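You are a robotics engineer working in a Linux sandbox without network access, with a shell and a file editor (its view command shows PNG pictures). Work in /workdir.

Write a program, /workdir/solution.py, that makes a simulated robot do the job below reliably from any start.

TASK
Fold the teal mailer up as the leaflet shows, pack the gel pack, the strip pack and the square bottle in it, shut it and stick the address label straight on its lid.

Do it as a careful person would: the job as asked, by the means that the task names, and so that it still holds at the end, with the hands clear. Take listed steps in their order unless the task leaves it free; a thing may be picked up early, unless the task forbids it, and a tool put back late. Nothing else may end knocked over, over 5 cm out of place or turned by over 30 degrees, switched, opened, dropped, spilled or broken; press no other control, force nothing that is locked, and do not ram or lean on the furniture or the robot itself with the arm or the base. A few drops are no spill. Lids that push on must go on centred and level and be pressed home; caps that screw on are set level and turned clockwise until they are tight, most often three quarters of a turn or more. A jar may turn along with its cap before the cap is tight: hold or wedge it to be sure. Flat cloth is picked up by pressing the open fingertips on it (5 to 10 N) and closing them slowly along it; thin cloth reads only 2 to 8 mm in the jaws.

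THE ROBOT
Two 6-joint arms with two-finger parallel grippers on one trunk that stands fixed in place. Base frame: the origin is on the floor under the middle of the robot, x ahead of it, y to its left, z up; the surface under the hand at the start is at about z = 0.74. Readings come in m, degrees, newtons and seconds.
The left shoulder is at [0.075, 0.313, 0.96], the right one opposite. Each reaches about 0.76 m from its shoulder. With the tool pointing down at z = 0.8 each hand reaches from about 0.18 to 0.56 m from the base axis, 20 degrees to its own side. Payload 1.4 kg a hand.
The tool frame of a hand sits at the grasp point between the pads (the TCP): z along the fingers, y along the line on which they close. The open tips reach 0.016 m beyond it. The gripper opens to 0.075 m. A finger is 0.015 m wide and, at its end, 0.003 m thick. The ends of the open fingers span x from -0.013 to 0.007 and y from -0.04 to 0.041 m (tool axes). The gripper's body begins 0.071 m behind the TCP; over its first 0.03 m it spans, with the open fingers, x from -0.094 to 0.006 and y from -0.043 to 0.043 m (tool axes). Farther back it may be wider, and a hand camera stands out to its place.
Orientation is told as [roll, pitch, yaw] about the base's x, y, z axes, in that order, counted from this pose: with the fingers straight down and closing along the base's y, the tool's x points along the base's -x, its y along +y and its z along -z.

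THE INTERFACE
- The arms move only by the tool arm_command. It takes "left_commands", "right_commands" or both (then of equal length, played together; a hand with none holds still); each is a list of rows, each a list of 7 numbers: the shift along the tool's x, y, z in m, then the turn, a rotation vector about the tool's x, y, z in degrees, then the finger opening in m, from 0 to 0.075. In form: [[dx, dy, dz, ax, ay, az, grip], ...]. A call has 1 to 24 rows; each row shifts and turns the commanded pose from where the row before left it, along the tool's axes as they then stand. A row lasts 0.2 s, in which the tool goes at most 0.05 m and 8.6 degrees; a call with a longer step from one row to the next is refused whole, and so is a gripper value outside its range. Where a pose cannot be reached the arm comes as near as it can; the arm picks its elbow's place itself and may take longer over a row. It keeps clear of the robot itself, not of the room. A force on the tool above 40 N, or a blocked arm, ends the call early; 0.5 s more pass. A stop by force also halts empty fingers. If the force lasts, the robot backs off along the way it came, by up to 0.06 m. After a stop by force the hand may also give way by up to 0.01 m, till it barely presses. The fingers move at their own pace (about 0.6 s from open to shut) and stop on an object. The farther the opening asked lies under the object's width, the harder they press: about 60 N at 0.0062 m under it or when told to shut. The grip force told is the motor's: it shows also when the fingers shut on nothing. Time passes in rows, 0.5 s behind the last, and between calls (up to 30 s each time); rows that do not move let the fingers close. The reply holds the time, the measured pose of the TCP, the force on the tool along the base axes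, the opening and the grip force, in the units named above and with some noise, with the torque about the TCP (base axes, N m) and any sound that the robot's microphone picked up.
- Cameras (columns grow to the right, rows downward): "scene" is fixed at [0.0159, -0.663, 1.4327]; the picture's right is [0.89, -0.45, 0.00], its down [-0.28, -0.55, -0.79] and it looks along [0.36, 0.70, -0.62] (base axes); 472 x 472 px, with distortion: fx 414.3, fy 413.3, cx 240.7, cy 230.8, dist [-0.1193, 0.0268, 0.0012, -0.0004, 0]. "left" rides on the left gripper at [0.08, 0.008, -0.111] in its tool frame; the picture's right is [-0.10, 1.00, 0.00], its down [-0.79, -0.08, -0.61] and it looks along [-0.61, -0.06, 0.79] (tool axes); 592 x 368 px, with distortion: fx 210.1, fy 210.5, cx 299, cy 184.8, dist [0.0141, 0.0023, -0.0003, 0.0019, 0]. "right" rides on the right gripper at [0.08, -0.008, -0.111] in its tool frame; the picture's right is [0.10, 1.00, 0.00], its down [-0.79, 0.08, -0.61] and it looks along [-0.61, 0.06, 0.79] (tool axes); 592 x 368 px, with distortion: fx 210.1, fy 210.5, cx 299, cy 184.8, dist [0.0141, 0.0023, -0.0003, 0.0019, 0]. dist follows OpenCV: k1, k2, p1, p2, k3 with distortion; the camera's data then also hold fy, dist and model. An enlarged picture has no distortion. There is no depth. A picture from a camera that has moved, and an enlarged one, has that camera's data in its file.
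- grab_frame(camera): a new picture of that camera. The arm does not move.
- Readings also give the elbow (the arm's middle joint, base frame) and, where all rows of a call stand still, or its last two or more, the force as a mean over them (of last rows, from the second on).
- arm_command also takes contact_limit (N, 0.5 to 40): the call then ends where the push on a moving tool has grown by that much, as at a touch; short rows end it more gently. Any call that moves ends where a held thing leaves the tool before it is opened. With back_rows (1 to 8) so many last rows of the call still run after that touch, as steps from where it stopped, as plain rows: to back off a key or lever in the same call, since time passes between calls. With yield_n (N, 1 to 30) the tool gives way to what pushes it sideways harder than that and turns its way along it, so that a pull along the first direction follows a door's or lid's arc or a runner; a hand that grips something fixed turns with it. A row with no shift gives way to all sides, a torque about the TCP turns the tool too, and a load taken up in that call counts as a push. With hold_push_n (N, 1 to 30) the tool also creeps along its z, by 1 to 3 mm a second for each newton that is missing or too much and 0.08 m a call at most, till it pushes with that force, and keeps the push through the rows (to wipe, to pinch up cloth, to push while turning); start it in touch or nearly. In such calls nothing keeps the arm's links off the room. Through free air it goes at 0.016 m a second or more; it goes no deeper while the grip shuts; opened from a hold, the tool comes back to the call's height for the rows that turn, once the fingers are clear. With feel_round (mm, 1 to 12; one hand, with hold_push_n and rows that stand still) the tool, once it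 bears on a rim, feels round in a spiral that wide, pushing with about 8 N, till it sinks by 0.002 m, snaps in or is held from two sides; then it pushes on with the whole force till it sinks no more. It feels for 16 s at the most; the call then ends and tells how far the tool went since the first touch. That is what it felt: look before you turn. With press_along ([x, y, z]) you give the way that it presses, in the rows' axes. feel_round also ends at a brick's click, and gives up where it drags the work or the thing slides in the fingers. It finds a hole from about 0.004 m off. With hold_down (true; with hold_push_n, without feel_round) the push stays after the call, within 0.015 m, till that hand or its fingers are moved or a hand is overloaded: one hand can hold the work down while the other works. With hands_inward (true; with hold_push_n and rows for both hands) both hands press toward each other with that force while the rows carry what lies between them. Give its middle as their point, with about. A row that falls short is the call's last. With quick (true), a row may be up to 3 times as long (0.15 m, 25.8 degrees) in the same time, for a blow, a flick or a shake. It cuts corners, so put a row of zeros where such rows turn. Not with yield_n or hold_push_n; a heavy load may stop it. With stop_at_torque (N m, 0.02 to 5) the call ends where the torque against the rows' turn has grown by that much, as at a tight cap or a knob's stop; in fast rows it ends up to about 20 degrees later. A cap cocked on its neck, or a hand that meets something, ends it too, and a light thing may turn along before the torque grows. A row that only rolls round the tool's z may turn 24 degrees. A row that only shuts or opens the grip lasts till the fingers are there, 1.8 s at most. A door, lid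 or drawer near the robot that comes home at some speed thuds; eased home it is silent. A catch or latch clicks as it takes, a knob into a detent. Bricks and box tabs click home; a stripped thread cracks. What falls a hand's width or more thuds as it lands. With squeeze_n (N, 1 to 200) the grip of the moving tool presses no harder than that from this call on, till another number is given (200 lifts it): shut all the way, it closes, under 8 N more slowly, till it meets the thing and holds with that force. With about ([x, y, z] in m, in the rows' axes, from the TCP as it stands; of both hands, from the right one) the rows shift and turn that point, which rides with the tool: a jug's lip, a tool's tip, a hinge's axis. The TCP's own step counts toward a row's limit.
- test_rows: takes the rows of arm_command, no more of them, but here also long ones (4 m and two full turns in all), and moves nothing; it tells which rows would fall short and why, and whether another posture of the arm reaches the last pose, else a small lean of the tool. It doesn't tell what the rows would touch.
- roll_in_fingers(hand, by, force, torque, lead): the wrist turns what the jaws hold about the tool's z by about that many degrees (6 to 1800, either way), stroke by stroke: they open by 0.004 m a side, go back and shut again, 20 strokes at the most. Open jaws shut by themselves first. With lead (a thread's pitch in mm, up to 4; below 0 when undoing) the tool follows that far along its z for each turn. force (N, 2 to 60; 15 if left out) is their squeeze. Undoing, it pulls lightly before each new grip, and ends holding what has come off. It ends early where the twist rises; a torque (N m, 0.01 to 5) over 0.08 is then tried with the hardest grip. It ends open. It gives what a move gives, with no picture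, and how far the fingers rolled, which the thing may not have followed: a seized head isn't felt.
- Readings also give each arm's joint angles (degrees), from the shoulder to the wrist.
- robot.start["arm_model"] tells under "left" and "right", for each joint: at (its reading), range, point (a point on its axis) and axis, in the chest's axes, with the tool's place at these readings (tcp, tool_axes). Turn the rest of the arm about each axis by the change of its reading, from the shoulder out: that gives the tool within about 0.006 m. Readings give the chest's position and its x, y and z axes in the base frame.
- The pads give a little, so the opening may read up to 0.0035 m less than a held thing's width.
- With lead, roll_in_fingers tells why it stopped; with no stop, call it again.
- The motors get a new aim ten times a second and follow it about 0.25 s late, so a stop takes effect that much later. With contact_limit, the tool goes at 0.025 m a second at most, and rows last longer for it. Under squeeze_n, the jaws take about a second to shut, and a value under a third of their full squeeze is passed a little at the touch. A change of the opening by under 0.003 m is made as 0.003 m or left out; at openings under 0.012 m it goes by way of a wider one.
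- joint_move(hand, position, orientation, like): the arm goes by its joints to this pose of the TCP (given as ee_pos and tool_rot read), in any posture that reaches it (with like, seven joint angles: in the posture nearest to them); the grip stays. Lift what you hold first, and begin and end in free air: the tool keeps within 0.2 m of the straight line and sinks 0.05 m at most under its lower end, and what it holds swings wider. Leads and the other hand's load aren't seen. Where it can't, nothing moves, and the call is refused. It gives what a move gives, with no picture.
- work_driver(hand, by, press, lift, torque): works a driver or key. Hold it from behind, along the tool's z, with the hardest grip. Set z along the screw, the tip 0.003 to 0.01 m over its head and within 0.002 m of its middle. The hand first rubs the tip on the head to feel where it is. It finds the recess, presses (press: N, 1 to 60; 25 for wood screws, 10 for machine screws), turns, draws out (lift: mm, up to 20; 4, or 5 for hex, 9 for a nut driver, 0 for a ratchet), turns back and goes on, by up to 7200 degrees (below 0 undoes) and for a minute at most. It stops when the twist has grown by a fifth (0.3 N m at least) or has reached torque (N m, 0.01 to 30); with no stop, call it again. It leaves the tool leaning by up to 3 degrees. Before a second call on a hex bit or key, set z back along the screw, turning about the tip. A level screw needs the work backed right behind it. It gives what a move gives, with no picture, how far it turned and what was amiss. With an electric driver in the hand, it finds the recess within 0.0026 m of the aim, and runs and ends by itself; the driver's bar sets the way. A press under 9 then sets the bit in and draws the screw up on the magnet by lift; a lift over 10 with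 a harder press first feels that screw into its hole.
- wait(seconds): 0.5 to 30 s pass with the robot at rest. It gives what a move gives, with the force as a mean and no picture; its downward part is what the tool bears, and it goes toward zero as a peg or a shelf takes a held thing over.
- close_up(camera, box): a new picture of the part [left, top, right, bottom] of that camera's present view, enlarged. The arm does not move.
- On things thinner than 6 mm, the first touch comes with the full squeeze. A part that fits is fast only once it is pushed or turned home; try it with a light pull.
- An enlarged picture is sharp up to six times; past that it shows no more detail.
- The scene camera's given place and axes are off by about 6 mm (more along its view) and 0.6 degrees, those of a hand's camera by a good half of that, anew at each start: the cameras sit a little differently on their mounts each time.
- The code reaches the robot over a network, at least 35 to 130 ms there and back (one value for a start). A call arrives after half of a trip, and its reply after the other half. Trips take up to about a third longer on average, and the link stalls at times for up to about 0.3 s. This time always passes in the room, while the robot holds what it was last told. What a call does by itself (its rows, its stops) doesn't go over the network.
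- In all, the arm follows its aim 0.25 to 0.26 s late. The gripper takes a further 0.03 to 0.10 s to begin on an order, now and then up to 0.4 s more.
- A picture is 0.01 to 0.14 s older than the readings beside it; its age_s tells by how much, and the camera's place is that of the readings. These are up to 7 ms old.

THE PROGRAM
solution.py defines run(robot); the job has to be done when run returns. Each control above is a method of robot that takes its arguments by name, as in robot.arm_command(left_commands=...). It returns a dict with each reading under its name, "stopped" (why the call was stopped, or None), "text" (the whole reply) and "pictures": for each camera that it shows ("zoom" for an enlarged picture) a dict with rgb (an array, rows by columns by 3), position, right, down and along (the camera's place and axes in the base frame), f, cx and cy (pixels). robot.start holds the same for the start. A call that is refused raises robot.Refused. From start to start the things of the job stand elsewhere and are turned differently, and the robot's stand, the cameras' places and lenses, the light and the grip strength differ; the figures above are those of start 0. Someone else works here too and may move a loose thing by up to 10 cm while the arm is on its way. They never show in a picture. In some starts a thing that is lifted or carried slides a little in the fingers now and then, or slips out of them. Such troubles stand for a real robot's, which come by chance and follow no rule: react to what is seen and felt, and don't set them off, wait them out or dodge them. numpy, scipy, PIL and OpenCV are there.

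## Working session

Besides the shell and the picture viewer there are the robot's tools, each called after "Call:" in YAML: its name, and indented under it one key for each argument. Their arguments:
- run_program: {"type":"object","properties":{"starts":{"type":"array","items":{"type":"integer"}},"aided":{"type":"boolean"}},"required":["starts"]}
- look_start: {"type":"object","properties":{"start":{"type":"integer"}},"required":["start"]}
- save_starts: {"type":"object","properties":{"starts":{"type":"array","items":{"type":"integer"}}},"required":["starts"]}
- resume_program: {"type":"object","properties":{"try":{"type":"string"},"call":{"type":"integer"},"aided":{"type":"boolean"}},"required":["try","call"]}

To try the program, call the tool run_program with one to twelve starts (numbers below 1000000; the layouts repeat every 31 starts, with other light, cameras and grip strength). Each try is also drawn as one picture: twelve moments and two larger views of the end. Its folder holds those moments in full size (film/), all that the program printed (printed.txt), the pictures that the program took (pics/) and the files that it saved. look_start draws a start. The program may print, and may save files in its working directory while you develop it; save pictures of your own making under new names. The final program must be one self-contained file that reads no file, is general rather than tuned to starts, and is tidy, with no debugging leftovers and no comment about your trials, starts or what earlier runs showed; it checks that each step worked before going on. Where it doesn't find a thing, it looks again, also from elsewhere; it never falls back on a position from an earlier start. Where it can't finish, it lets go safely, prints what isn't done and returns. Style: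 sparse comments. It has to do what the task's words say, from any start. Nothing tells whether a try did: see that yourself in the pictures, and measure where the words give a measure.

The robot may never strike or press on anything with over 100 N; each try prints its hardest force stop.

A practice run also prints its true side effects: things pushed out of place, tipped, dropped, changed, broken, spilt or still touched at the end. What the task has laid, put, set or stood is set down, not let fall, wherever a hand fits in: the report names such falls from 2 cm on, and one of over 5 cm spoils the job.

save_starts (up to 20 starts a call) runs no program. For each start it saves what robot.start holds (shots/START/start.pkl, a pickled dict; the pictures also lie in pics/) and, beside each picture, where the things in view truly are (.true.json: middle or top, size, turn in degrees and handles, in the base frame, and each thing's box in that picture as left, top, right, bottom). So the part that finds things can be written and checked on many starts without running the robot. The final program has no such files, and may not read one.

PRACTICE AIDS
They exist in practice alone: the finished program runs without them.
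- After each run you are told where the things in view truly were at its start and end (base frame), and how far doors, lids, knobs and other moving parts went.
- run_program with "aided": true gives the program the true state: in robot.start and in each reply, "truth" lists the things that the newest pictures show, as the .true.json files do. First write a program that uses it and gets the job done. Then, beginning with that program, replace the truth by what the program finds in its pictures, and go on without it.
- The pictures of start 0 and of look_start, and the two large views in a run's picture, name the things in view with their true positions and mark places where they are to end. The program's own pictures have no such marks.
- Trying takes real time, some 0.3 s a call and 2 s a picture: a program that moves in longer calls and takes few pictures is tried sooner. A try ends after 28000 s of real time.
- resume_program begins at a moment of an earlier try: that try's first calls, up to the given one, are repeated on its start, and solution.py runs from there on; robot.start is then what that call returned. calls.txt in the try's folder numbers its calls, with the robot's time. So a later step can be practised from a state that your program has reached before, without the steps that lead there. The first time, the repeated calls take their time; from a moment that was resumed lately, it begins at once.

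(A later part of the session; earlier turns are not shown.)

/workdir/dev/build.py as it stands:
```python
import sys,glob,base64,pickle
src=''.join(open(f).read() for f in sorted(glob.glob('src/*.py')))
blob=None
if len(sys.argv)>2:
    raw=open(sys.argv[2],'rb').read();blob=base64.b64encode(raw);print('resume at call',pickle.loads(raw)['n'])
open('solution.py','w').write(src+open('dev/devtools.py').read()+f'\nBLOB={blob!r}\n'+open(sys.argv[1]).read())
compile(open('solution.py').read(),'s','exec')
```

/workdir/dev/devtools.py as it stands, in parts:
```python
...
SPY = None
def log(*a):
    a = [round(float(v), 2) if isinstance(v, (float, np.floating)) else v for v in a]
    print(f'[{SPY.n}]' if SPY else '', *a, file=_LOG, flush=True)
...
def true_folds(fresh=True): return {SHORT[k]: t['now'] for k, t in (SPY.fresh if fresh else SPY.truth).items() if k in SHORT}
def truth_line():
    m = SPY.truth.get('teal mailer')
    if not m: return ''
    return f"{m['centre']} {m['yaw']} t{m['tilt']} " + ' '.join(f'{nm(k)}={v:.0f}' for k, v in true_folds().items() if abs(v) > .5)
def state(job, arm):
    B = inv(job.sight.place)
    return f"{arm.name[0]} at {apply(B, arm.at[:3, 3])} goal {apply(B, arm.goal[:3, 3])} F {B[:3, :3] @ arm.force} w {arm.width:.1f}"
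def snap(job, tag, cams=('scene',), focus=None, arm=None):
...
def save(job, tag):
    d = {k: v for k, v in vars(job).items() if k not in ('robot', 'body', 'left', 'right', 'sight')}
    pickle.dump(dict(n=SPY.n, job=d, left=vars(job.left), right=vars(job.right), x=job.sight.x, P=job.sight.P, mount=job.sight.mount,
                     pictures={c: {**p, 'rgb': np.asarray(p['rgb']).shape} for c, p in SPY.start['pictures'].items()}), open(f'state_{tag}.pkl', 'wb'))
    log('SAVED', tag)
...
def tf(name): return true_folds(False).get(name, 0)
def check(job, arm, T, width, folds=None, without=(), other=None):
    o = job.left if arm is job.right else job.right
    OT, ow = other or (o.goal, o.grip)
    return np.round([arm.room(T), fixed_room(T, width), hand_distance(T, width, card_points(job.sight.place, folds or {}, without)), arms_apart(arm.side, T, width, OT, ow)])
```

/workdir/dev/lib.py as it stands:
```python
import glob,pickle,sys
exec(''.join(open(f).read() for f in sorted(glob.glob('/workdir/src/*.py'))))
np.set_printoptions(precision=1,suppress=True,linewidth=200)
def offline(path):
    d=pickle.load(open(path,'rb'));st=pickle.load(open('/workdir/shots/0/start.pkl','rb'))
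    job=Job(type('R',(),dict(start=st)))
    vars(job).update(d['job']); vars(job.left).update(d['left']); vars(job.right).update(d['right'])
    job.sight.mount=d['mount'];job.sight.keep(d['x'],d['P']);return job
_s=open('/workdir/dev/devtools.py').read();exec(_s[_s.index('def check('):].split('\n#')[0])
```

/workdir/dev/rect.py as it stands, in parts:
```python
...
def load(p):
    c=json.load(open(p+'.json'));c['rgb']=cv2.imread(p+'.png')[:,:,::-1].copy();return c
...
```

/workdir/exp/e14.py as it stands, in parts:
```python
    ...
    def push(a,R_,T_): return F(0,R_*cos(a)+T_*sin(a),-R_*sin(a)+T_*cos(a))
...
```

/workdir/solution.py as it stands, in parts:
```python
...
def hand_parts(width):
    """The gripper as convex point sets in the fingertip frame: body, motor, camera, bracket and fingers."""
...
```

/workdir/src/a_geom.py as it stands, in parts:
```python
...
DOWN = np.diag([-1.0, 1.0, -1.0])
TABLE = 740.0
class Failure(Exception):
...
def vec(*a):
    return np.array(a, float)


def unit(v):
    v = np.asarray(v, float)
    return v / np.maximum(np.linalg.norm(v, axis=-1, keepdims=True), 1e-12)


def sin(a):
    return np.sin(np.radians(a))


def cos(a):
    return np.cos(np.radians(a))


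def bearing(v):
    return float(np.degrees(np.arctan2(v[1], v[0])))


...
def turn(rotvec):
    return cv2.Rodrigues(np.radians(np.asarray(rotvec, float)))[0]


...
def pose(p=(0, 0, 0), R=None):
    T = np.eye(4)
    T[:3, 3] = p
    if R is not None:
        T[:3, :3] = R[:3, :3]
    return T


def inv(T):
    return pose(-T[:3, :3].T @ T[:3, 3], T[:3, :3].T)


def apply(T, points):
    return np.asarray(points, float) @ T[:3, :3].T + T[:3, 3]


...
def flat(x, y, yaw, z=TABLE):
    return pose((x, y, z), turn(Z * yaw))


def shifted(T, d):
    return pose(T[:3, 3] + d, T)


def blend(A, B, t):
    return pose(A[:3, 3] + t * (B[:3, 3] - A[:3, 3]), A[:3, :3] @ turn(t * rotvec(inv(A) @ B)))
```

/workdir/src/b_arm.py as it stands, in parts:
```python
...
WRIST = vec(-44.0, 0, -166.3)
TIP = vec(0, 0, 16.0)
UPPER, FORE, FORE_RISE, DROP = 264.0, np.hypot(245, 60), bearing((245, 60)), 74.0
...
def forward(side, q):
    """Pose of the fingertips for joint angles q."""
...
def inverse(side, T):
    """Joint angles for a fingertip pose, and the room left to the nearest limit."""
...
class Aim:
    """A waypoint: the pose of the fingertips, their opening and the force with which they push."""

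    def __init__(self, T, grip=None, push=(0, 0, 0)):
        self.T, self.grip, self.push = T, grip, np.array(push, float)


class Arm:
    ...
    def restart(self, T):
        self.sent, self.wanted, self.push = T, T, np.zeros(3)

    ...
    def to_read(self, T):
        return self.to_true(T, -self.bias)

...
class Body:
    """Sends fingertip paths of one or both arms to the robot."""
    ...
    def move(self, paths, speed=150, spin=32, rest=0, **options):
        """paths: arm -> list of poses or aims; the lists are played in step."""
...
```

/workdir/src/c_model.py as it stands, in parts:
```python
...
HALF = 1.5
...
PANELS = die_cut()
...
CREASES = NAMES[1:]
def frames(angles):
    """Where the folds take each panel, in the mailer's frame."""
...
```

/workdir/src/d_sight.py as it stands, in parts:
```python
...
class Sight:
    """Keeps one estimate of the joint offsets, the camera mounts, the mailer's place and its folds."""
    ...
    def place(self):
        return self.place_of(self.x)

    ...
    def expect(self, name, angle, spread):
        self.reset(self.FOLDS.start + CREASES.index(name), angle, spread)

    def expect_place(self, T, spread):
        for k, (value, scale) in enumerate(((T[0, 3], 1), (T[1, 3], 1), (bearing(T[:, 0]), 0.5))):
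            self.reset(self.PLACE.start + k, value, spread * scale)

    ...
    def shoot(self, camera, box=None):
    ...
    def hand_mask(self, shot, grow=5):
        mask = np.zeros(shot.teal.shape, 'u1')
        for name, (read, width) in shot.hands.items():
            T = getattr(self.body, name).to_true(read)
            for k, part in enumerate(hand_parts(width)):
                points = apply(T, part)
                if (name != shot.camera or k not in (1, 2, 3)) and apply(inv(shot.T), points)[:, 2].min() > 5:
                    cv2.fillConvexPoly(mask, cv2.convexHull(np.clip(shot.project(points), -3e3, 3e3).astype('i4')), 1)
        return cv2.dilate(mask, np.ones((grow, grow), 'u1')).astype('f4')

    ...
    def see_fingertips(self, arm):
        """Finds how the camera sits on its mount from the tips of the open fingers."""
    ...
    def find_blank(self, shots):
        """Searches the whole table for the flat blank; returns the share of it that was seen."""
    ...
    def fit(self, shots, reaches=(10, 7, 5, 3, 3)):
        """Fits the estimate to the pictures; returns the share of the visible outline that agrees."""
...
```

```bash
cd /workdir; cat > src/c_room.py <<'E'
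def panel_points(outline, step=6.0):
    rim = [a + t * (b - a) for a, b in zip(outline, np.roll(outline, -1, 0))
           for t in np.arange(0, 1, step / np.linalg.norm(b - a))]
    low, high = outline.min(0), outline.max(0)
    inside = [(x, y, HALF) for x in np.arange(low[0] + 4, high[0], 9) for y in np.arange(low[1] + 4, high[1], 9)
              if cv2.pointPolygonTest(outline[:, :2].astype('f4'), (x, y), False) > 0]
    return np.array(rim + inside)


POINTS = {name: panel_points(panel[3]) for name, panel in PANELS.items()}


# ---------------------------------------------------------------- room for the hands

NOTHING = np.zeros((0, 3))


def block(xs, ys, zs):
    return np.array([(x, y, z) for x in xs for y in ys for z in zs], float)


def solid(T, size, step=10.0):
    """Points that fill a cuboid."""
    return apply(T, block(*(np.linspace(-s / 2, s / 2, int(s / step) + 2) for s in size)))


CASING = [block((-94, 6), (-48, 48), (-117, -80)), block((-76, -12), (-32, 32), (-215, -117)),
          block((66, 100), (-22, 22), (-150, -115)), block((-20, 70), (-8, 8), (-140, -120))]
FINGER_CUTS = [block((x, 6), (0, t), (z,)) for z, x, t in ((0, -6, 3), (-22, -24, 8), (-45, -48, 18), (-62, -92, 27),
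                                                           (-80, -94, 28))]
FINGER = [np.vstack(pair) for pair in zip(FINGER_CUTS, FINGER_CUTS[1:])]
CASING_FACES, FINGER_FACES = ([np.unique(ConvexHull(part).equations.round(6), axis=0) for part in parts]
                              for parts in (CASING, FINGER))
CASING_POINTS = np.unique(np.vstack([(p[:, None] + p).reshape(-1, 3) / 2 for p in CASING]), axis=0)
BULK, BULK_RADII = np.array([(87, -8, -136), (-44, -6, -195), (-37, -2, -59)]), vec(31, 52, 88)


def fingers(width):
    return [(part + Y * width / 2) * (1, s, 1) for s in (1, -1) for part in FINGER]


def hand_points(T, width):
    return apply(T, np.vstack([CASING_POINTS] + fingers(width)))


def outside(faces, p):
    return min((p @ H[:, :3].T + H[:, 3]).max(1).min() for H in faces) if len(p) else 50.0


def hand_gaps(T, width, points):
    """How far the nearest of the points lies from the gripper's casing and from its fingers."""
    p = apply(inv(T), points)
    p = p[(abs(p - (0, 0, -105)) < (130, 90, 140)).all(1)]
    near = p[(p[:, 2] > -100) & (p[:, 0] < 30)]
    return (outside(CASING_FACES, p[p[:, 2] < -50]),
            outside(FINGER_FACES, np.c_[near[:, 0], abs(near[:, 1]) - width / 2, near[:, 2]]))


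def link_points(side, T):
    """Points along the middle of the wrist and the forearm."""
    q = inverse(side, T)[0]
    out, wrist = vec(cos(q[0]), sin(q[0]), 0), apply(T, WRIST - TIP)
    pitch = q[1] + q[2] + q[3] - 180
    knuckle = wrist + DROP * (out * sin(pitch) + Z * cos(pitch))
    elbow = vec(60, 300 * side, 960) + out * (20 + UPPER * sin(q[1])) + Z * UPPER * cos(q[1])
    return np.vstack([np.linspace(wrist, knuckle, 3), np.linspace(knuckle, elbow, 8)])


class Posture:
    """An arm as an obstacle."""

    def __init__(self, side, T, width):
        self.T, self.width, self.points, self.links = T, width, hand_points(T, width), link_points(side, T)

    def gap(self, other):
        gaps = [np.linalg.norm(self.links[:, None] - other.links, axis=2).min() - 85]
        for a, b in ((self, other), (other, self)):
            gaps += [*hand_gaps(a.T, a.width, b.points), np.linalg.norm(a.points[:, None] - b.links, axis=2).min() - 42]
        return min(gaps)

    def table_gap(self):
        z = self.points[:, 2] - TABLE
        upper = apply(inv(self.T), self.points)[:, 2] < -30
        return min(z[upper].min(), self.links[:, 2].min() - TABLE - 45)

    def trunk_gap(self):
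        x, y, z = apply(self.T, BULK).T
        gaps = [np.linalg.norm(np.maximum(v, 0), axis=0) + np.minimum(v.max(0), 0)
                for v in (np.array([x - 150, z - 845]), np.array([x - 100, abs(abs(y) - 300) - 40, z - 962]))]
        return (np.minimum(*gaps) - BULK_RADII).min()


def search(cost, start, spread, rounds=14, tries=18):
    """A random search that narrows round the best values so far."""
    random, best = np.random.default_rng(0), np.array(start, float)
    least = cost(best, np.inf)
    for k in range(rounds):
        if least < 0.02:
            break
        for _ in range(tries * (3 if k == 0 else 1)):
            values = np.clip(best + random.normal(size=len(best)) * spread * 0.8 ** (k + 1),
                             np.subtract(start, spread), np.add(start, spread))
            found = cost(values, least)
            if found < least:
                best, least = values, found
    return best


E
python3 - <<'E'
s=open('/workdir/src/d_sight.py').read()
s=s.replace("enumerate(hand_parts(width))","enumerate(CASING + fingers(width))")
open('/workdir/src/d_sight.py','w').write(s)
s=open('/workdir/src/b_arm.py').read()
s=s.replace('''    """A waypoint: the pose of the fingertips, their opening and the force with which they push."""

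    def __init__(self, T, grip=None, push=(0, 0, 0)):
        self.T, self.grip, self.push = T, grip, np.array(push, float)
''','''    """A waypoint: the fingertips' pose, their opening, their push and the folds that will have changed by then."""

    def __init__(self, T, grip=None, push=(0, 0, 0), folds=None):
        self.T, self.grip, self.push, self.folds = T, grip, np.array(push, float), folds or {}
''')
open('/workdir/src/b_arm.py','w').write(s)
E
cat > src/e_job.py <<'E'
# ---------------------------------------------------------------- planning moves

def hand(p, yaw, lean=0.0, toward=None):
    """Fingertips at p, the sloping side of the fingers toward yaw, the tips leaning toward a bearing."""
    toward = yaw if toward is None else toward
    return pose(p, turn(vec(sin(toward), -cos(toward), 0) * lean) @ turn(Z * yaw) @ DOWN)


def backed(T, d):
    return T @ pose((0, 0, -d))


def joint_line(arm, A, B):
    a, b = inverse(arm.side, A)[0], inverse(arm.side, B)[0]
    n = int(max(np.linalg.norm(A[:3, 3] - B[:3, 3]) / 28, abs(a - b).max() / 12)) + 1
    line = [(forward(arm.side, a + t * (b - a)), t) for t in np.arange(1, n) / n]
    return [pose(blend(A, B, t)[:3, 3], T) for T, t in line] + [B]


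class Mover:
    # The room wanted: to joint limits, the table, the trunk, things from casing and fingers, and the other arm.
    ROOM = vec(6, 12, 20, 12, 5, 20)

    def __init__(self, robot):
        self.robot = robot
        self.body = Body(robot)
        self.left, self.right = self.body.left, self.body.right
        self.sight = Sight(robot, self.body)
        self.things, self.cards = {}, {}

    def other(self, arm):
        return self.left if arm is self.right else self.right

    def go(self, arm, *path, **options):
        return self.body.move({arm: list(path)}, **options)

    def rest_pose(self, arm):
        return hand((300, 290 * arm.side, 940), -45 * arm.side, 25)

    def at(self, s, p, yaw, lean=0.0, toward=None):
        """A hand's pose in the mailer's frame, mirrored where s is -1."""
        toward = yaw if toward is None else toward
        return self.sight.place @ hand(vec(*p) * (s, 1, 1), 90 + s * (yaw - 90), lean, 90 + s * (toward - 90))

    def way(self, v, s=1):
        return self.sight.place[:3, :3] @ (vec(*v) * (s, 1, 1))

    def obstacles(self, changes, touch):
        """Points that all of the hand must miss, and points that only the fingers may touch."""
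        folds = {**self.sight.folds, **changes}
        key = tuple(np.round([*self.sight.place.ravel(), *folds.values()], 2)), tuple(touch), id(self.things)
        if key not in self.cards:
            if len(self.cards) > 300:
                self.cards.clear()
            points = {name: apply(self.sight.place @ T, POINTS[name]) for name, T in frames(folds).items()}
            points = {name: p[p[:, 2] > TABLE + 8] for name, p in {**points, **self.things}.items()}
            self.cards[key] = [np.vstack([NOTHING] + [p for name, p in points.items() if (name in touch) == soft])
                               for soft in (False, True)]
        return self.cards[key]

    def room(self, arm, aim, touch=(), others=()):
        me, (firm, soft) = Posture(arm.side, aim.T, aim.grip), self.obstacles(aim.folds, touch)
        casing, finger = hand_gaps(aim.T, aim.grip, firm)
        return vec(arm.room(aim.T), me.table_gap(), me.trunk_gap(), min(casing, hand_gaps(aim.T, aim.grip, soft)[0]),
                   finger, min([50] + [me.gap(other) for other in others]))

    def posture(self, arm, aim=None):
        return Posture(arm.side, *((arm.goal, arm.grip) if aim is None else (aim.T, aim.grip)))

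    def strain(self, arm, aims, touch, others, bound=np.inf):
        """How far the poses fall short of the room wanted."""
        joints = [inverse(arm.side, arm.to_read(aim.T)) for aim in aims]
        total = sum(max(0, -room) for _, room in joints)
        total += sum(100 for (a, _), (b, _) in zip(joints, joints[1:]) if abs(a - b).max() > 170)
        for aim in aims:
            if total >= bound:
                break
            total += np.square(np.maximum(0, 1 - self.room(arm, aim, touch, others) / self.ROOM)).sum()
        return total

    def plan(self, arm, make, usual, spread, touch=(), others=None):
        """Values near the usual ones for which the path from make has room."""
        others = [self.posture(self.other(arm))] if others is None else others
        spread = np.array(spread, float)

        def cost(values, bound):
            habit = 0.1 * np.square((values - usual) / np.maximum(spread, 1e-6)).sum()
            return habit + self.strain(arm, make(*values), touch, others, bound - habit)

        best = search(cost, usual, spread)
        least = np.min([self.room(arm, aim, touch, others) for aim in make(*best)], axis=0)
        log('plan', make.__name__, best.round(), least.round())
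        if (least < (0, -2, -5, -4, -4, 0)).any():
            raise Failure(f'no room for the {arm.name} hand')
        return best

    def route(self, arm, T, grip):
        """A clear way from where the hand is to T."""
        A, others, best = arm.goal, [self.posture(self.other(arm))], (np.inf, None)
        for rise, out in [(0, 0)] + [(r, o) for o in (0, 70, 150) for r in (30, 70, 120, 180, 240)]:
            tops = [pose((*E[:2, 3], max(E[2, 3], min(A[2, 3], T[2, 3]) + rise)), E) for E in (A, T)]
            tops = [shifted(E, (-out / 3, out * arm.side, 0)) for E in tops] if rise else []
            stops = [A, *tops, T]
            aims = [Aim(E, grip) for P, Q in zip(stops, stops[1:]) for E in joint_line(arm, P, Q)]
            cost = (rise + out) / 500 + 3 * self.strain(arm, aims[:-1], (), others, best[0] / 3)
            if cost < best[0]:
                best = cost, aims
            if best[0] < 0.3 + rise / 500:
                break
        if best[0] > 2:
            log('route', arm.name, best[0], np.min([self.room(arm, a, (), others) for a in best[1]], axis=0).round())
        return best[1]

    def travel(self, arm, aim, *then, **options):
        return self.go(arm, *self.route(arm, aim.T, aim.grip), *then, **options)

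    def park(self, arm):
        self.travel(arm, Aim(self.rest_pose(arm), 0), speed=200)

    def survey(self):
        arms = self.left, self.right
        self.body.move({arm: [Aim(self.rest_pose(arm), 0)] for arm in arms}, speed=200)
        shots = [self.sight.shoot(camera) for camera in ('scene', 'left', 'right')]
        log('blank', self.sight.find_blank(shots))
        for shot in shots:
            log('fit', self.sight.fit([shot], (24, 18, 12, 8, 5, 3, 3)))
        for arm in arms:
            self.calibrate(arm)

    def calibrate(self, arm):
        centre, s, tips = apply(self.sight.place, (0, 40, 0)), arm.side, False
        ahead = bearing(centre - (60, 300 * s, 0))
        for back, height, yaw, lean, toward in ((60, 110, 0, 25, 0), (30, 70, -60, 25, -40), (10, 60, 0, 15, 0),
                                                (50, 70, 70, 25, 50)):
            p = centre + (-back * cos(ahead), -back * sin(ahead), height)
            T = hand(p, ahead + s * yaw, lean, ahead + s * toward)
            while arm.room(T) < 5:
                T = shifted(T, (-10 * cos(ahead), -10 * sin(ahead), 0))
            self.go(arm, Aim(T, 0 if tips else 75), rest=1)
            tips = tips or self.sight.see_fingertips(arm)
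            log('calib', tips, self.sight.fit([self.sight.shoot(arm.name)], (14, 10, 6, 4, 3)))
        self.go(arm, Aim(self.rest_pose(arm), 0))


E
cat > src/f_fold.py <<'E'
# ---------------------------------------------------------------- folding

def family(name):
    """A panel and all that hangs on it."""
    return [name] + [n for child in CREASES if PANELS[child][0] == name for n in family(child)]


class Job(Mover):
    def arm_at(self, s):
        return self.right if s > 0 else self.left

    def hold_spot(self, arm, spot, work=(), slack=(25, 12), lean=35, wide=0):
        """Where the hand can press the floor down, clear of the other hand's work."""
        s, worker = -arm.side, self.other(arm)

        def holding(x, y, yaw, lean, toward):
            T = self.at(s, (x * s, y, 3), yaw, lean, yaw if wide else toward)
            return [Aim(backed(T, 25), wide)] + [Aim(T, wide, folds=aim.folds) for aim in work[::2]]

        others = [self.posture(worker, aim) for aim in work]
        usual = (*spot, 160 if wide else 110, lean, 175)
        return holding(*self.plan(arm, holding, usual, (*slack, 70, 25, 60), others=others))[:2]

    def hold(self, arm, spot, force=16):
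        above, on = spot
        self.travel(arm, above, on, Aim(on.T, on.grip, -Z * force))

    def let_go(self, arm):
        self.go(arm, Aim(arm.at, arm.grip), backed(arm.at, 25))

    def scoop_path(self, name, radius, y, s):
        """The fingertip pushes on the free edge of a flat panel and lifts it by friction."""
        hinge = abs(PANELS[name][1][0])

        def scooping(lean, toward, yaw):
            def tip(x, z, *push):
                T = self.at(s, (x, y, z), yaw, lean, toward)
                return Aim(T, 0, self.way(push or (0, 0, 0), s))
            end = hinge + radius
            return [tip(end + 13, 40), tip(end + 12, 14), tip(end + 9, 0, 0, 0, -1.5), tip(end + 3, 0, -2, 0, -1)] + [
                tip(hinge + 3 + radius * cos(a), radius * sin(a), -7 * cos(a), 0, -7 * sin(a) - 0.3)
                for a in (0, 8, 16, 24, 32, 40)]

        return scooping(*self.plan(self.arm_at(s), scooping, (8, 45, 90), (25, 50, 15)))

    def scoop(self, arm, path, s):
        self.travel(arm, path[0], path[1])
        self.sight.expect_place(self.sight.place, 2)
        self.go(arm, *path[2:5], speed=40)
        for aim in path[5:]:
            self.go(arm, aim, speed=30)
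        self.go(arm, shifted(arm.at, self.way((4, 0, 4), s)), path[0])

    def crank_path(self, wall, s, end=42):
        """The fingers take a raised ear and lift the wall by it."""
        ear, t = (wall + ' ear', s), 1 if wall == 'back' else -1

        def cranking(bend, start, finish, r):
            def grip(angle, twist):
                z = turn(Z * twist * s * t) @ (-s * X)
                local = pose(vec(s * 113, t * (54 + r), HALF), np.c_[np.cross(s * Z, z), s * Z, z])
                return self.sight.place @ frames({ear: bend, wall: angle})[ear] @ local

            G = grip(0, start)
            up, ahead = G[:3, 1] * np.sign(G[2, 1]), unit(G[:3, 2] * (1, 1, 0))

            def sliding(back, width, lift=0):
                drop = TABLE + 1 + lift - (G[:3, 3] - 3 * up)[2]
                return Aim(shifted(G, up * width / 2 - ahead * back + Z * drop), width, -Z * (not lift))

            return [sliding(48, 36, 25), sliding(46, 36), sliding(20, 34), sliding(4, 24), Aim(G, 12)] + [
                Aim(grip(end * k, start + (finish - start) * k), 0, folds={ear: bend, wall: end * k})
                for k in (0, 0.25, 0.5, 0.75, 1)]

        usual = (42, 0, 0, 30) if t > 0 else (42, 15, 15, 30)
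        return cranking(*self.plan(self.arm_at(s), cranking, usual, (12, 30, 40, 5), family(wall)))

    def bend(self, arm, aims, normals, limit=16, **options):
        """Follows the path, adding the push that the fold turns out to need."""
        force = 0
        for aim, normal in zip(aims, normals):
            self.go(arm, Aim(aim.T, aim.grip, normal * force), **options)
            force = np.clip(1.15 * arm.force @ normal, 0, limit)
            log('  bend', aim.folds.values(), truth_line()[-60:], state(self, arm))

    def fold_normal(self, name, folds):
        return (self.sight.place @ frames({**self.sight.folds, **folds})[name])[:3, 2]

    def sweep_path(self, wall, s):
        """The fingertip gets under a raised wall and takes it right over."""
        t, radius = (1, 72) if wall == 'back' else (-1, 45)
        angles = (20, 35, 50, 65, 80, 95, 110, 125, 140, 155, 170, 180)

        def sweeping(x, *turns):
            def tip(x, y, z, k, **folds):
                first, last = np.reshape(turns, (2, 3))
                return Aim(self.at(s, (x, y, z), *(first + (last - first) * k)), 0, folds=folds)

            def under(a):
                y, z = t * (54 + radius * cos(a) + 6 * sin(a)), HALF + radius * sin(a) - 6 * cos(a)
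                return tip(x, y, z, np.clip((a - 20) / 120, 0, 1), **{wall: min(a, 170)})

            if t > 0:
                entry = [tip(150, 128, 30, 0), tip(145, 128, 2, 0), tip(90, 128, 2, 0)]
            else:
                entry = [tip(x, -128, 30, 0), tip(x, -124, 1, 0), tip(x, -100, 1, 0)]
            return entry + [under(a) for a in angles]

        if t > 0:
            usual, spread = (68, 130, 55, 175, 130, 45, 190), (10, 70, 15, 25, 70, 20, 40)
        else:
            usual, spread = (35, 165, 38, 115, 165, 30, 160), (20, 40, 12, 30, 50, 20, 50)
        return sweeping(*self.plan(self.arm_at(s), sweeping, usual, spread, family(wall), others=[]))


E
python3 - <<'E'
s=open('/workdir/dev/devtools.py').read()
s=s[:s.index('def check(')]
s=s.replace("if k not in ('robot', 'body', 'left', 'right', 'sight')}","if k not in ('robot', 'body', 'left', 'right', 'sight', 'cards')}")
s+='''def sync(job, place=True, cam='scene'):
    """take the folds (and the place if it has moved) from the truth"""
    for k, v in true_folds(False).items(): job.sight.expect(k, v, 3)
    m = SPY.truth['teal mailer']; T = flat(m['centre'][0] * 1000, m['centre'][1] * 1000, m['yaw'])
    d = inv(job.sight.place) @ T
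    if np.linalg.norm(d[:2, 3]) > 4 or abs(bearing(d[:, 0])) > 1.6: job.sight.expect_place(T, 3); log('moved', d[:2, 3], bearing(d[:, 0]))
'''
open('/workdir/dev/devtools.py','w').write(s)
s=open('/workdir/dev/lib.py').read()
s=s[:s.index("_s=open")]+'''def log(*a): print(*[round(float(v),2) if isinstance(v,(float,np.floating)) else v for v in a])
def blank(x=450,y=0,yaw=-90,folds={}):
    job=Job(type('R',(),dict(start=pickle.load(open('/workdir/shots/0/start.pkl','rb')))))
    job.sight.expect_place(flat(x,y,yaw),1)
    for k,v in folds.items(): job.sight.expect(k,v,1)
    for a in (job.left,job.right): a.restart(job.rest_pose(a));a.read=a.wanted;a.grip=0
    return job
'''
open('/workdir/dev/lib.py','w').write(s)
E
cat > dev/t.py <<'E'
exec(open('dev/lib.py').read())
import time
for pl in ((434,-61,-91),(450,0,-90),(390,0,-90),(430,0,-110)):
  for wall,F in (('back',{}),('front',{'back':90})):
    print('==',pl,wall);job=blank(*pl,F);t=1 if wall=='back' else -1;t0=time.time()
    try:
        p=job.scoop_path((wall+' ear',1),48,75*t,1)
        c=job.crank_path(wall,1)
        job.hold_spot(job.left,(20,25*t),p[::3]+c[::2])
        job.sight.expect(wall,19,1)
        w=job.sweep_path(wall,1)
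        job.hold_spot(job.left,(0,-15) if t>0 else (10,25),w[3:11])
    except Failure as e: print(e)
    print(time.time()-t0)
E
python3 dev/t.py
```

```text
== (434, -61, -91) back
plan scooping [ 8. 45. 90.] [ 33.  42. 226.  50.  50.  50.]
plan cranking [44.  3. 15. 29.] [ 16.  19. 213.  50.  50.  50.]
plan holding [ 20.  25. 110.  35. 175.] [ 42.  29. 188.  12.  13.  31.]
plan sweeping [ 78. 108.  45. 150.  83.  27. 195.] [ 35.  21. 166.  -6.  50.  50.]
no room for the right hand
5.888513565063477
== (434, -61, -91) front
plan scooping [ 8. 45. 90.] [54. 42. 78. 50. 55. 50.]
plan cranking [44. 18. 30. 29.] [29. 18. 21. 27. 29. 50.]
plan holding [ 22. -27.  93.  38. 142.] [68. 28. 85. 14.  5. 50.]
plan sweeping [ 35. 161.  36. 111. 176.  30. 163.] [28. 27. 38. 22. 28. 50.]
plan holding [-15.  24. 180.  47. 156.] [ 64.   8. 189.  -7.   6.   1.]
no room for the left hand
9.019767045974731
== (450, 0, -90) back
plan scooping [ 8. 45. 90.] [ 18.  42. 245.  50.  50.  50.]
plan cranking [39. -9.  5. 29.] [ 39.  14. 224.  50.  50.  50.]
plan holding [ 20.  25. 110.  35. 175.] [ 50.  29. 202.  12.  13.  31.]
plan sweeping [ 78. 108.  45. 150.  83.  27. 195.] [ 32.  21. 184.  -6.  50.  50.]
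no room for the right hand
4.843970537185669
== (450, 0, -90) front
plan scooping [ 8. 45. 90.] [49. 42. 96. 50. 55. 50.]
plan cranking [43. 27. 20. 30.] [20. 16. 19. 27. 16. 50.]
plan holding [ 22. -27.  93.  38. 142.] [ 60.  28. 100.  14.   5.  50.]
plan sweeping [ 35. 161.  36. 111. 176.  30. 163.] [42. 27. 56. 22. 28. 50.]
plan holding [-15.  24. 180.  47. 156.] [ 59.   8. 205.  -7.   6.   1.]
no room for the left hand
8.68052077293396
== (390, 0, -90) back
plan scooping [ 8. 45. 90.] [ 36.  42. 185.  50.  50.  50.]
plan cranking [43. 12.  5. 30.] [ 11.  12. 160.  50.  50.  50.]
plan holding [ 20.  25. 110.  35. 175.] [ 60.  29. 142.  12.  13.  31.]
plan sweeping [ 78.  72.  54. 150. 115.  56. 206.] [ 22.  10. 164.  -4.  50.  50.]
no room for the right hand
5.760319948196411
== (390, 0, -90) front
plan scooping [ 8. 45. 90.] [54. 42. 38. 50. 55. 50.]
plan cranking [44.  6. 21. 29.] [34. 20. 20. 21. 16. 50.]
plan holding [ 22. -27.  93.  38. 142.] [47. 28. 40. 14.  5. 50.]
plan sweeping [ 33. 157.  29. 140. 172.  28. 161.] [34. 35. 19. 16. 24. 50.]
plan holding [-15.  26. 180.  47. 156.] [ 45.   9. 147.  -7.   7.  -3.]
no room for the left hand
12.55982780456543
== (430, 0, -110) back
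plan scooping [ 8. 45. 90.] [ 36.  42. 176.  50.  50.  50.]
plan cranking [43. 12.  5. 30.] [ 38.  12. 128.  50.  50.  50.]
plan holding [ 20.  25. 110.  35. 175.] [ 36.  29. 213.  12.  13.  31.]
plan sweeping [ 78.  64.  53. 152. 116.  59. 203.] [ 30.   7. 124.  -4.  50.  50.]
plan holding [  2. -16. 179.  38. 146.] [ 50.  29. 148.  12.  19.  50.]
10.540764093399048
== (430, 0, -110) front
plan scooping [ 8. 45. 90.] [49. 42. 38. 50. 55. 50.]
plan cranking [43. -5. 19. 30.] [30. 16. 20. 19. 10. 50.]
plan holding [ 22. -27.  93.  38. 142.] [ 62.  28. 106.  14.   5.  50.]
plan sweeping [ 35. 178.  36. 113. 165.  32. 152.] [55. 26. 20. 16. 23. 50.]
plan holding [-15.  25. 180.  48. 154.] [ 44.   6. 198.  -8.   4.  -1.]
no room for the left hand
15.35839033126831
```

```bash
cd /workdir; python3 - <<'E'
s=open('src/f_fold.py').read()
s=s.replace('''            def under(a):
                y, z = t * (54 + radius * cos(a) + 6 * sin(a)), HALF + radius * sin(a) - 6 * cos(a)
                return tip(x, y, z, np.clip((a - 20) / 120, 0, 1), **{wall: min(a, 170)})

            if t > 0:
                entry = [tip(150, 128, 30, 0), tip(145, 128, 2, 0), tip(90, 128, 2, 0)]
''','''            def under(a):
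                y, z = t * (54 + radius * cos(a) + 7 * sin(a)), HALF + radius * sin(a) - 7 * cos(a)
                out = np.interp(a, (30, 80), (32, 0)) if t > 0 else 0
                return tip(x + out, y + out / 3, z, np.clip((a - 20) / 70, 0, 1), **{wall: min(a, 170)})

            if t > 0:
                entry = [tip(160, 135, 30, 0), tip(150, 135, 8, 0), tip(x + 36, 135, 10, 0)]
''')
s=s.replace("(68, 130, 55, 175, 130, 45, 190), (10, 70, 15, 25, 70, 20, 40)","(68, 90, 55, 180, 95, 52, 190), (6, 40, 12, 25, 40, 15, 25)")
s=s.replace("np.clip((a - 20) / 70, 0, 1)","np.clip((a - 20) / 90, 0, 1)")
s=s.replace("def hold_spot(self, arm, spot, work=(), slack=(25, 12), lean=35, wide=0):","def hold_spot(self, arm, spot, work=(), slack=(25, 12), lean=35, wide=0, yielding={}):")
s=s.replace("return [Aim(backed(T, 25), wide)] + [Aim(T, wide, folds=aim.folds) for aim in work[::2]]","return [Aim(backed(T, 25), wide, folds=yielding)] + [Aim(T, wide, folds={**aim.folds, **yielding})\n                                                                 for aim in work[::2]]")
open('src/f_fold.py','w').write(s)
s=open('dev/t.py').read()
s=s.replace("job.hold_spot(job.left,(0,-15) if t>0 else (10,25),w[3:11])","job.hold_spot(job.left,(0,-15) if t>0 else (-10,20),w[3:11],yielding={} if t>0 else {'back':80})")
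s=s.replace("        p=job.scoop_path","#").replace("        c=job.crank","#").replace("        job.hold_spot(job.left,(20","#")
open('dev/t.py','w').write(s)
E
python3 dev/t.py
```

```text
== (434, -61, -91) back
plan sweeping [ 74.  72.  51. 170.  86.  40. 205.] [  7.  12. 187.  -2.  50.  50.]
plan holding [  2. -16. 179.  38. 146.] [ 65.  29. 146.  12.  19.  42.]
5.558667182922363
== (434, -61, -91) front
plan sweeping [ 31. 168.  38. 114. 176.  30. 167.] [26. 25. 38. 18. 26. 50.]
plan holding [-35.  10. 172.  46. 175.] [ 51.  11. 204.   2.   9.   7.]
4.33466100692749
== (450, 0, -90) back
plan sweeping [ 74.  56.  43. 167.  98.  48. 198.] [  7.  13. 199.  -1.  50.  50.]
plan holding [  2. -16. 179.  38. 146.] [ 57.  29. 162.  12.  19.  50.]
4.759966850280762
== (450, 0, -90) front
plan sweeping [ 31. 168.  38. 114. 176.  30. 167.] [40. 25. 49. 18. 26. 50.]
plan holding [-35.  10. 172.  46. 175.] [ 48.  11. 219.   2.   9.   7.]
5.504100322723389
== (390, 0, -90) back
plan sweeping [ 74.  88.  56. 178. 103.  45. 212.] [  7.  10. 164.  -2.  50.  50.]
plan holding [  2. -16. 179.  38. 146.] [ 45.  29. 102.  12.  19.  43.]
6.179489374160767
== (390, 0, -90) front
plan sweeping [ 31. 157.  28. 136. 160.  31. 140.] [36. 35. 18. 16. 23. 50.]
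plan holding [-35.  15. 173.  46. 174.] [ 49.  11. 162.   1.  12.   8.]
5.315793991088867
== (430, 0, -110) back
plan sweeping [ 74. 106.  51. 204.  92.  42. 211.] [ 21.  10. 142.   2.  50.  50.]
plan holding [  2. -16. 179.  38. 146.] [ 50.  29. 148.  12.  19.  44.]
5.384919881820679
== (430, 0, -110) front
plan sweeping [ 30. 177.  37. 112. 166.  29. 147.] [55. 26. 20. 16. 24. 50.]
plan holding [-35.   8. 180.  46. 181.] [ 28.  10. 216.   1.  10.   9.]
5.137054443359375
```

```bash
cd /workdir; cat > exp/e19.py <<'E'
def experiment(job):
    S=job.sight;L,R=job.left,job.right
    job.survey();save(job,'cal')
    for wall,t in (('back',1),('front',-1)):
        ear=(wall+' ear',1)
        p=job.scoop_path(ear,48,75*t,1);c=job.crank_path(wall,1)
        job.hold(L,job.hold_spot(L,(25,25*t),p[::3]+c[::2]))
        for k in range(3):
            job.scoop(R,p,1);snap(job,'scoop',('right',));sync(job)
            if tf(ear)>9: break
        else: return
        job.travel(R,c[0]);job.go(R,*c[1:5],speed=60);log(truth_line(),state(job,R))
        job.go(R,c[5],rest=3);snap(job,'pinch',('right',),arm=R)
        job.bend(R,c[6:],[job.fold_normal(wall,{wall:a.folds[wall]}) for a in c[6:]],speed=60)
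        snap(job,'crank',('scene',),arm=R)
        job.go(R,c[7],speed=80);job.go(R,Aim(c[7].T,25),Aim(backed(c[7].T,45),25));snap(job,'rel',('scene',));sync(job)
        save(job,wall+'1')
        if tf(wall)<8: return
        w=job.sweep_path(wall,1)
        spot=job.hold_spot(L,(0,-15) if t>0 else (-10,20),w[3:11],yielding={} if t>0 else {'back':80})
        job.let_go(L);job.hold(L,spot)
        job.travel(R,w[0]);job.go(R,*w[1:3],speed=60);log(truth_line(),state(job,R))
        N=[job.fold_normal(wall,a.folds) for a in w[3:]]
        job.bend(R,w[3:],N,speed=70,limit=20,midway=(7,lambda:(snap(job,'mid',('scene',)),job.go(L,Aim(L.goal,0),backed(L.goal,130)))))
        snap(job,'over',('scene',),arm=R)
        job.go(R,*[w[k] for k in (12,11,10,9,8)],shifted(w[8].T,job.way((60,25*t,25))),speed=100);snap(job,'up',('scene',));sync(job)
        job.park(R);save(job,wall+'2')
E
python3 - <<'E'
s=open('src/f_fold.py').read()
s=s.replace("def bend(self, arm, aims, normals, limit=16, **options):","def bend(self, arm, aims, normals, limit=16, midway=(None, None), **options):")
s=s.replace("for aim, normal in zip(aims, normals):","for k, (aim, normal) in enumerate(zip(aims, normals)):")
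s=s.replace("""            log('  bend', aim.folds.values(), truth_line()[-60:], state(self, arm))
""","""            log('  bend', *aim.folds.values(), truth_line(), state(self, arm))
            if k == midway[0]:
                midway[1]()
""")
open('src/f_fold.py','w').write(s)
E
python3 dev/build.py exp/e19.py
```

```text
(no output)
```

Call:
run_program:
  starts: [14,6]
  aided: true

```text
start 14: the program ran to its end; ended at 111 s after 76 calls; force stops 0; side effects: wj mailer is still touched; picture: runs/028_start14/film.png
truly, at the start (base frame, m): teal mailer middle [0.434, -0.061, 0.741], turned -91.0 degrees; gel pack middle [0.461, 0.218, 0.748], turned -11.0 degrees; teal mailer inside top [0.438, -0.061, 0.743], turned -91.0 degrees; strip pack middle [0.7, 0.185, 0.748], turned -162.0 degrees; square bottle middle [0.574, 0.184, 0.755], turned 133.0 degrees; address label middle [0.658, -0.382, 0.815], turned -76.0 degrees; teal mailer right front ear middle [0.35, -0.178, 0.741], turned to -0.0 degrees (shut 90.0, open 0.0); teal mailer front wall middle [0.351, -0.059, 0.741], turned to -0.0 degrees (shut 90.0, open 0.0); teal mailer left front ear middle [0.354, 0.06, 0.741], turned to -0.0 degrees (shut 90.0, open 0.0); teal mailer right outer wall middle [0.431, -0.188, 0.741], turned to -0.0 degrees (shut 90.0, open 0.0); teal mailer right wall top middle [0.431, -0.22, 0.741], turned to 0.0 degrees (shut 90.0, open 0.0); teal mailer left inner wall middle [0.437, 0.131, 0.741], turned to 0.0 degrees (shut 90.0, open 0.0); teal mailer left wall top middle [0.437, 0.099, 0.741], turned to 0.0 degrees (shut 90.0, open 0.0); teal mailer right inner wall middle [0.43, -0.252, 0.741], turned to 0.0 degrees (shut 90.0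, open 0.0); teal mailer left outer wall middle [0.436, 0.067, 0.741], turned to -0.0 degrees (shut 90.0, open 0.0); teal mailer right back ear middle [0.513, -0.181, 0.741], turned to 0.0 degrees (shut 90.0, open 0.0)
truly, at the end (base frame, m): teal mailer middle [0.429, -0.063, 0.746], turned -84.0 degrees; gel pack middle [0.461, 0.218, 0.748], turned -11.0 degrees; teal mailer inside top [0.433, -0.062, 0.747], turned -84.0 degrees; strip pack middle [0.7, 0.185, 0.748], turned -162.0 degrees; square bottle middle [0.574, 0.184, 0.755], turned 133.0 degrees; address label middle [0.658, -0.382, 0.815], turned -76.0 degrees; teal mailer right outer wall middle [0.443, -0.189, 0.746], turned to 0.0 degrees (shut 90.0, open 0.0); teal mailer right wall top middle [0.447, -0.222, 0.746], turned to 0.0 degrees (shut 90.0, open 0.0); teal mailer right front ear middle [0.361, -0.19, 0.753], turned to 0.0 degrees (shut 90.0, open 0.0); teal mailer right back ear middle [0.522, -0.17, 0.752], turned to 23.6 degrees (shut 90.0, open 0.0); teal mailer right inner wall middle [0.45, -0.253, 0.746], turned to 0.0 degrees (shut 90.0, open 0.0); teal mailer left front ear middle [0.335, 0.046, 0.753], turned to 0.1 degrees (shut 90.0, open 0.0); teal mailer front wall middle [0.347, -0.072, 0.753], turned to 0.0 degrees (shut 90.0, open 0.0); teal mailer back wall middle [0.511, -0.053, 0.743], turned to 7.3 degrees (shut 90.0, open 0.0); teal mailer left outer wall middle [0.415, 0.064, 0.746], turned to 0.1 degrees (shut 90.0, open 0.0); teal mailer left wall top middle [0.411, 0.096, 0.746], turned to -0.0 degrees (shut 90.0, open 0.0)
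truly, parts that move: teal mailer right front ear turns from 90 (shut) to 0 (open) degrees: -0 at the start, -0 to -0 on the way, 0 at the end; teal mailer front wall turns from 90 (shut) to 0 (open) degrees: -0 at the start, -0 to -0 on the way, 0 at the end; teal mailer left front ear turns from 90 (shut) to 0 (open) degrees: -0 at the start, -0 to 0.1 on the way, 0.1 at the end; teal mailer right outer wall turns from 90 (shut) to 0 (open) degrees: -0 at the start, -0 to -0 on the way, 0 at the end; teal mailer right wall top turns from 90 (shut) to 0 (open) degrees: 0 at the start, 0 to 0 on the way, 0 at the end; teal mailer left inner wall turns from 90 (shut) to 0 (open) degrees: 0 at the start, 0 to 0 on the way, -0 at the end; teal mailer left wall top turns from 90 (shut) to 0 (open) degrees: 0 at the start, 0 to 0 on the way, -0 at the end; teal mailer right inner wall turns from 90 (shut) to 0 (open) degrees: 0 at the start, 0 to 0 on the way, 0 at the end
EXC

start 6: the program ran to its end; ended at 116 s after 83 calls; force stops 0; side effects: wj mailer is still touched; picture: runs/028_start6/film.png
truly, at the start (base frame, m): teal mailer middle [0.43, -0.059, 0.741], turned -93.0 degrees; gel pack middle [0.517, 0.254, 0.748], turned 119.0 degrees; teal mailer inside top [0.434, -0.059, 0.743], turned -93.0 degrees; strip pack middle [0.413, 0.264, 0.748], turned 61.0 degrees; square bottle middle [0.606, 0.359, 0.755], turned 9.0 degrees; address label middle [0.503, -0.371, 0.815], turned -95.0 degrees; teal mailer right front ear middle [0.343, -0.173, 0.741], turned to -0.0 degrees (shut 90.0, open 0.0); teal mailer front wall middle [0.348, -0.055, 0.741], turned to -0.0 degrees (shut 90.0, open 0.0); teal mailer right outer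 wall middle [0.424, -0.186, 0.741], turned to -0.0 degrees (shut 90.0, open 0.0); teal mailer right wall top middle [0.422, -0.218, 0.741], turned to 0.0 degrees (shut 90.0, open 0.0); teal mailer right inner wall middle [0.421, -0.25, 0.741], turned to 0.0 degrees (shut 90.0, open 0.0); teal mailer left front ear middle [0.354, 0.064, 0.741], turned to -0.0 degrees (shut 90.0, open 0.0); teal mailer right back ear middle [0.506, -0.181, 0.741], turned to 0.0 degrees (shut 90.0, open 0.0); teal mailer back wall middle [0.513, -0.063, 0.741], turned to -0.0 degrees (shut 90.0, open 0.0); teal mailer left outer wall middle [0.436, 0.069, 0.741], turned to -0.0 degrees (shut 90.0, open 0.0); teal mailer left wall top middle [0.438, 0.101, 0.741], turned to 0.0 degrees (shut 90.0, open 0.0)
truly, at the end (base frame, m): teal mailer middle [0.425, -0.064, 0.743], turned -88.0 degrees; gel pack middle [0.517, 0.254, 0.748], turned 119.0 degrees; teal mailer inside top [0.429, -0.064, 0.744], turned -88.0 degrees; strip pack middle [0.413, 0.264, 0.748], turned 61.0 degrees; square bottle middle [0.606, 0.359, 0.755], turned 9.0 degrees; address label middle [0.503, -0.371, 0.815], turned -95.0 degrees; teal mailer right outer wall middle [0.43, -0.191, 0.743], turned to 0.0 degrees (shut 90.0, open 0.0); teal mailer right front ear middle [0.348, -0.186, 0.745], turned to 0.0 degrees (shut 90.0, open 0.0); teal mailer right wall top middle [0.432, -0.224, 0.743], turned to -0.0 degrees (shut 90.0, open 0.0); teal mailer front wall middle [0.342, -0.067, 0.745], turned to 0.0 degrees (shut 90.0, open 0.0); teal mailer right back ear middle [0.51, -0.178, 0.753], turned to 20.2 degrees (shut 90.0, open 0.0); teal mailer right inner wall middle [0.433, -0.255, 0.743], turned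 to -0.0 degrees (shut 90.0, open 0.0); teal mailer left front ear middle [0.338, 0.051, 0.745], turned to 0.1 degrees (shut 90.0, open 0.0); teal mailer back wall middle [0.508, -0.06, 0.745], turned to 8.1 degrees (shut 90.0, open 0.0); teal mailer left outer wall middle [0.419, 0.063, 0.743], turned to 0.0 degrees (shut 90.0, open 0.0); teal mailer left wall top middle [0.418, 0.096, 0.743], turned to -0.0 degrees (shut 90.0, open 0.0)
truly, parts that move: teal mailer right front ear turns from 90 (shut) to 0 (open) degrees: -0 at the start, -0 to -0 on the way, 0 at the end; teal mailer front wall turns from 90 (shut) to 0 (open) degrees: -0 at the start, -0 to -0 on the way, 0 at the end; teal mailer right outer wall turns from 90 (shut) to 0 (open) degrees: -0 at the start, -0 to -0 on the way, 0 at the end; teal mailer right wall top turns from 90 (shut) to 0 (open) degrees: 0 at the start, 0 to 0 on the way, -0 at the end; teal mailer right inner wall turns from 90 (shut) to 0 (open) degrees: 0 at the start, 0 to 0 on the way, -0 at the end; teal mailer left front ear turns from 90 (shut) to 0 (open) degrees: -0 at the start, -0 to 0.1 on the way, 0.1 at the end; teal mailer right back ear turns from 90 (shut) to 0 (open) degrees: 0 at the start, 0 to 47.8 on the way, 20.2 at the end; teal mailer back wall turns from 90 (shut) to 0 (open) degrees: -0 at the start, -0 to 30.6 on the way, 8.1 at the end
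EXC
```

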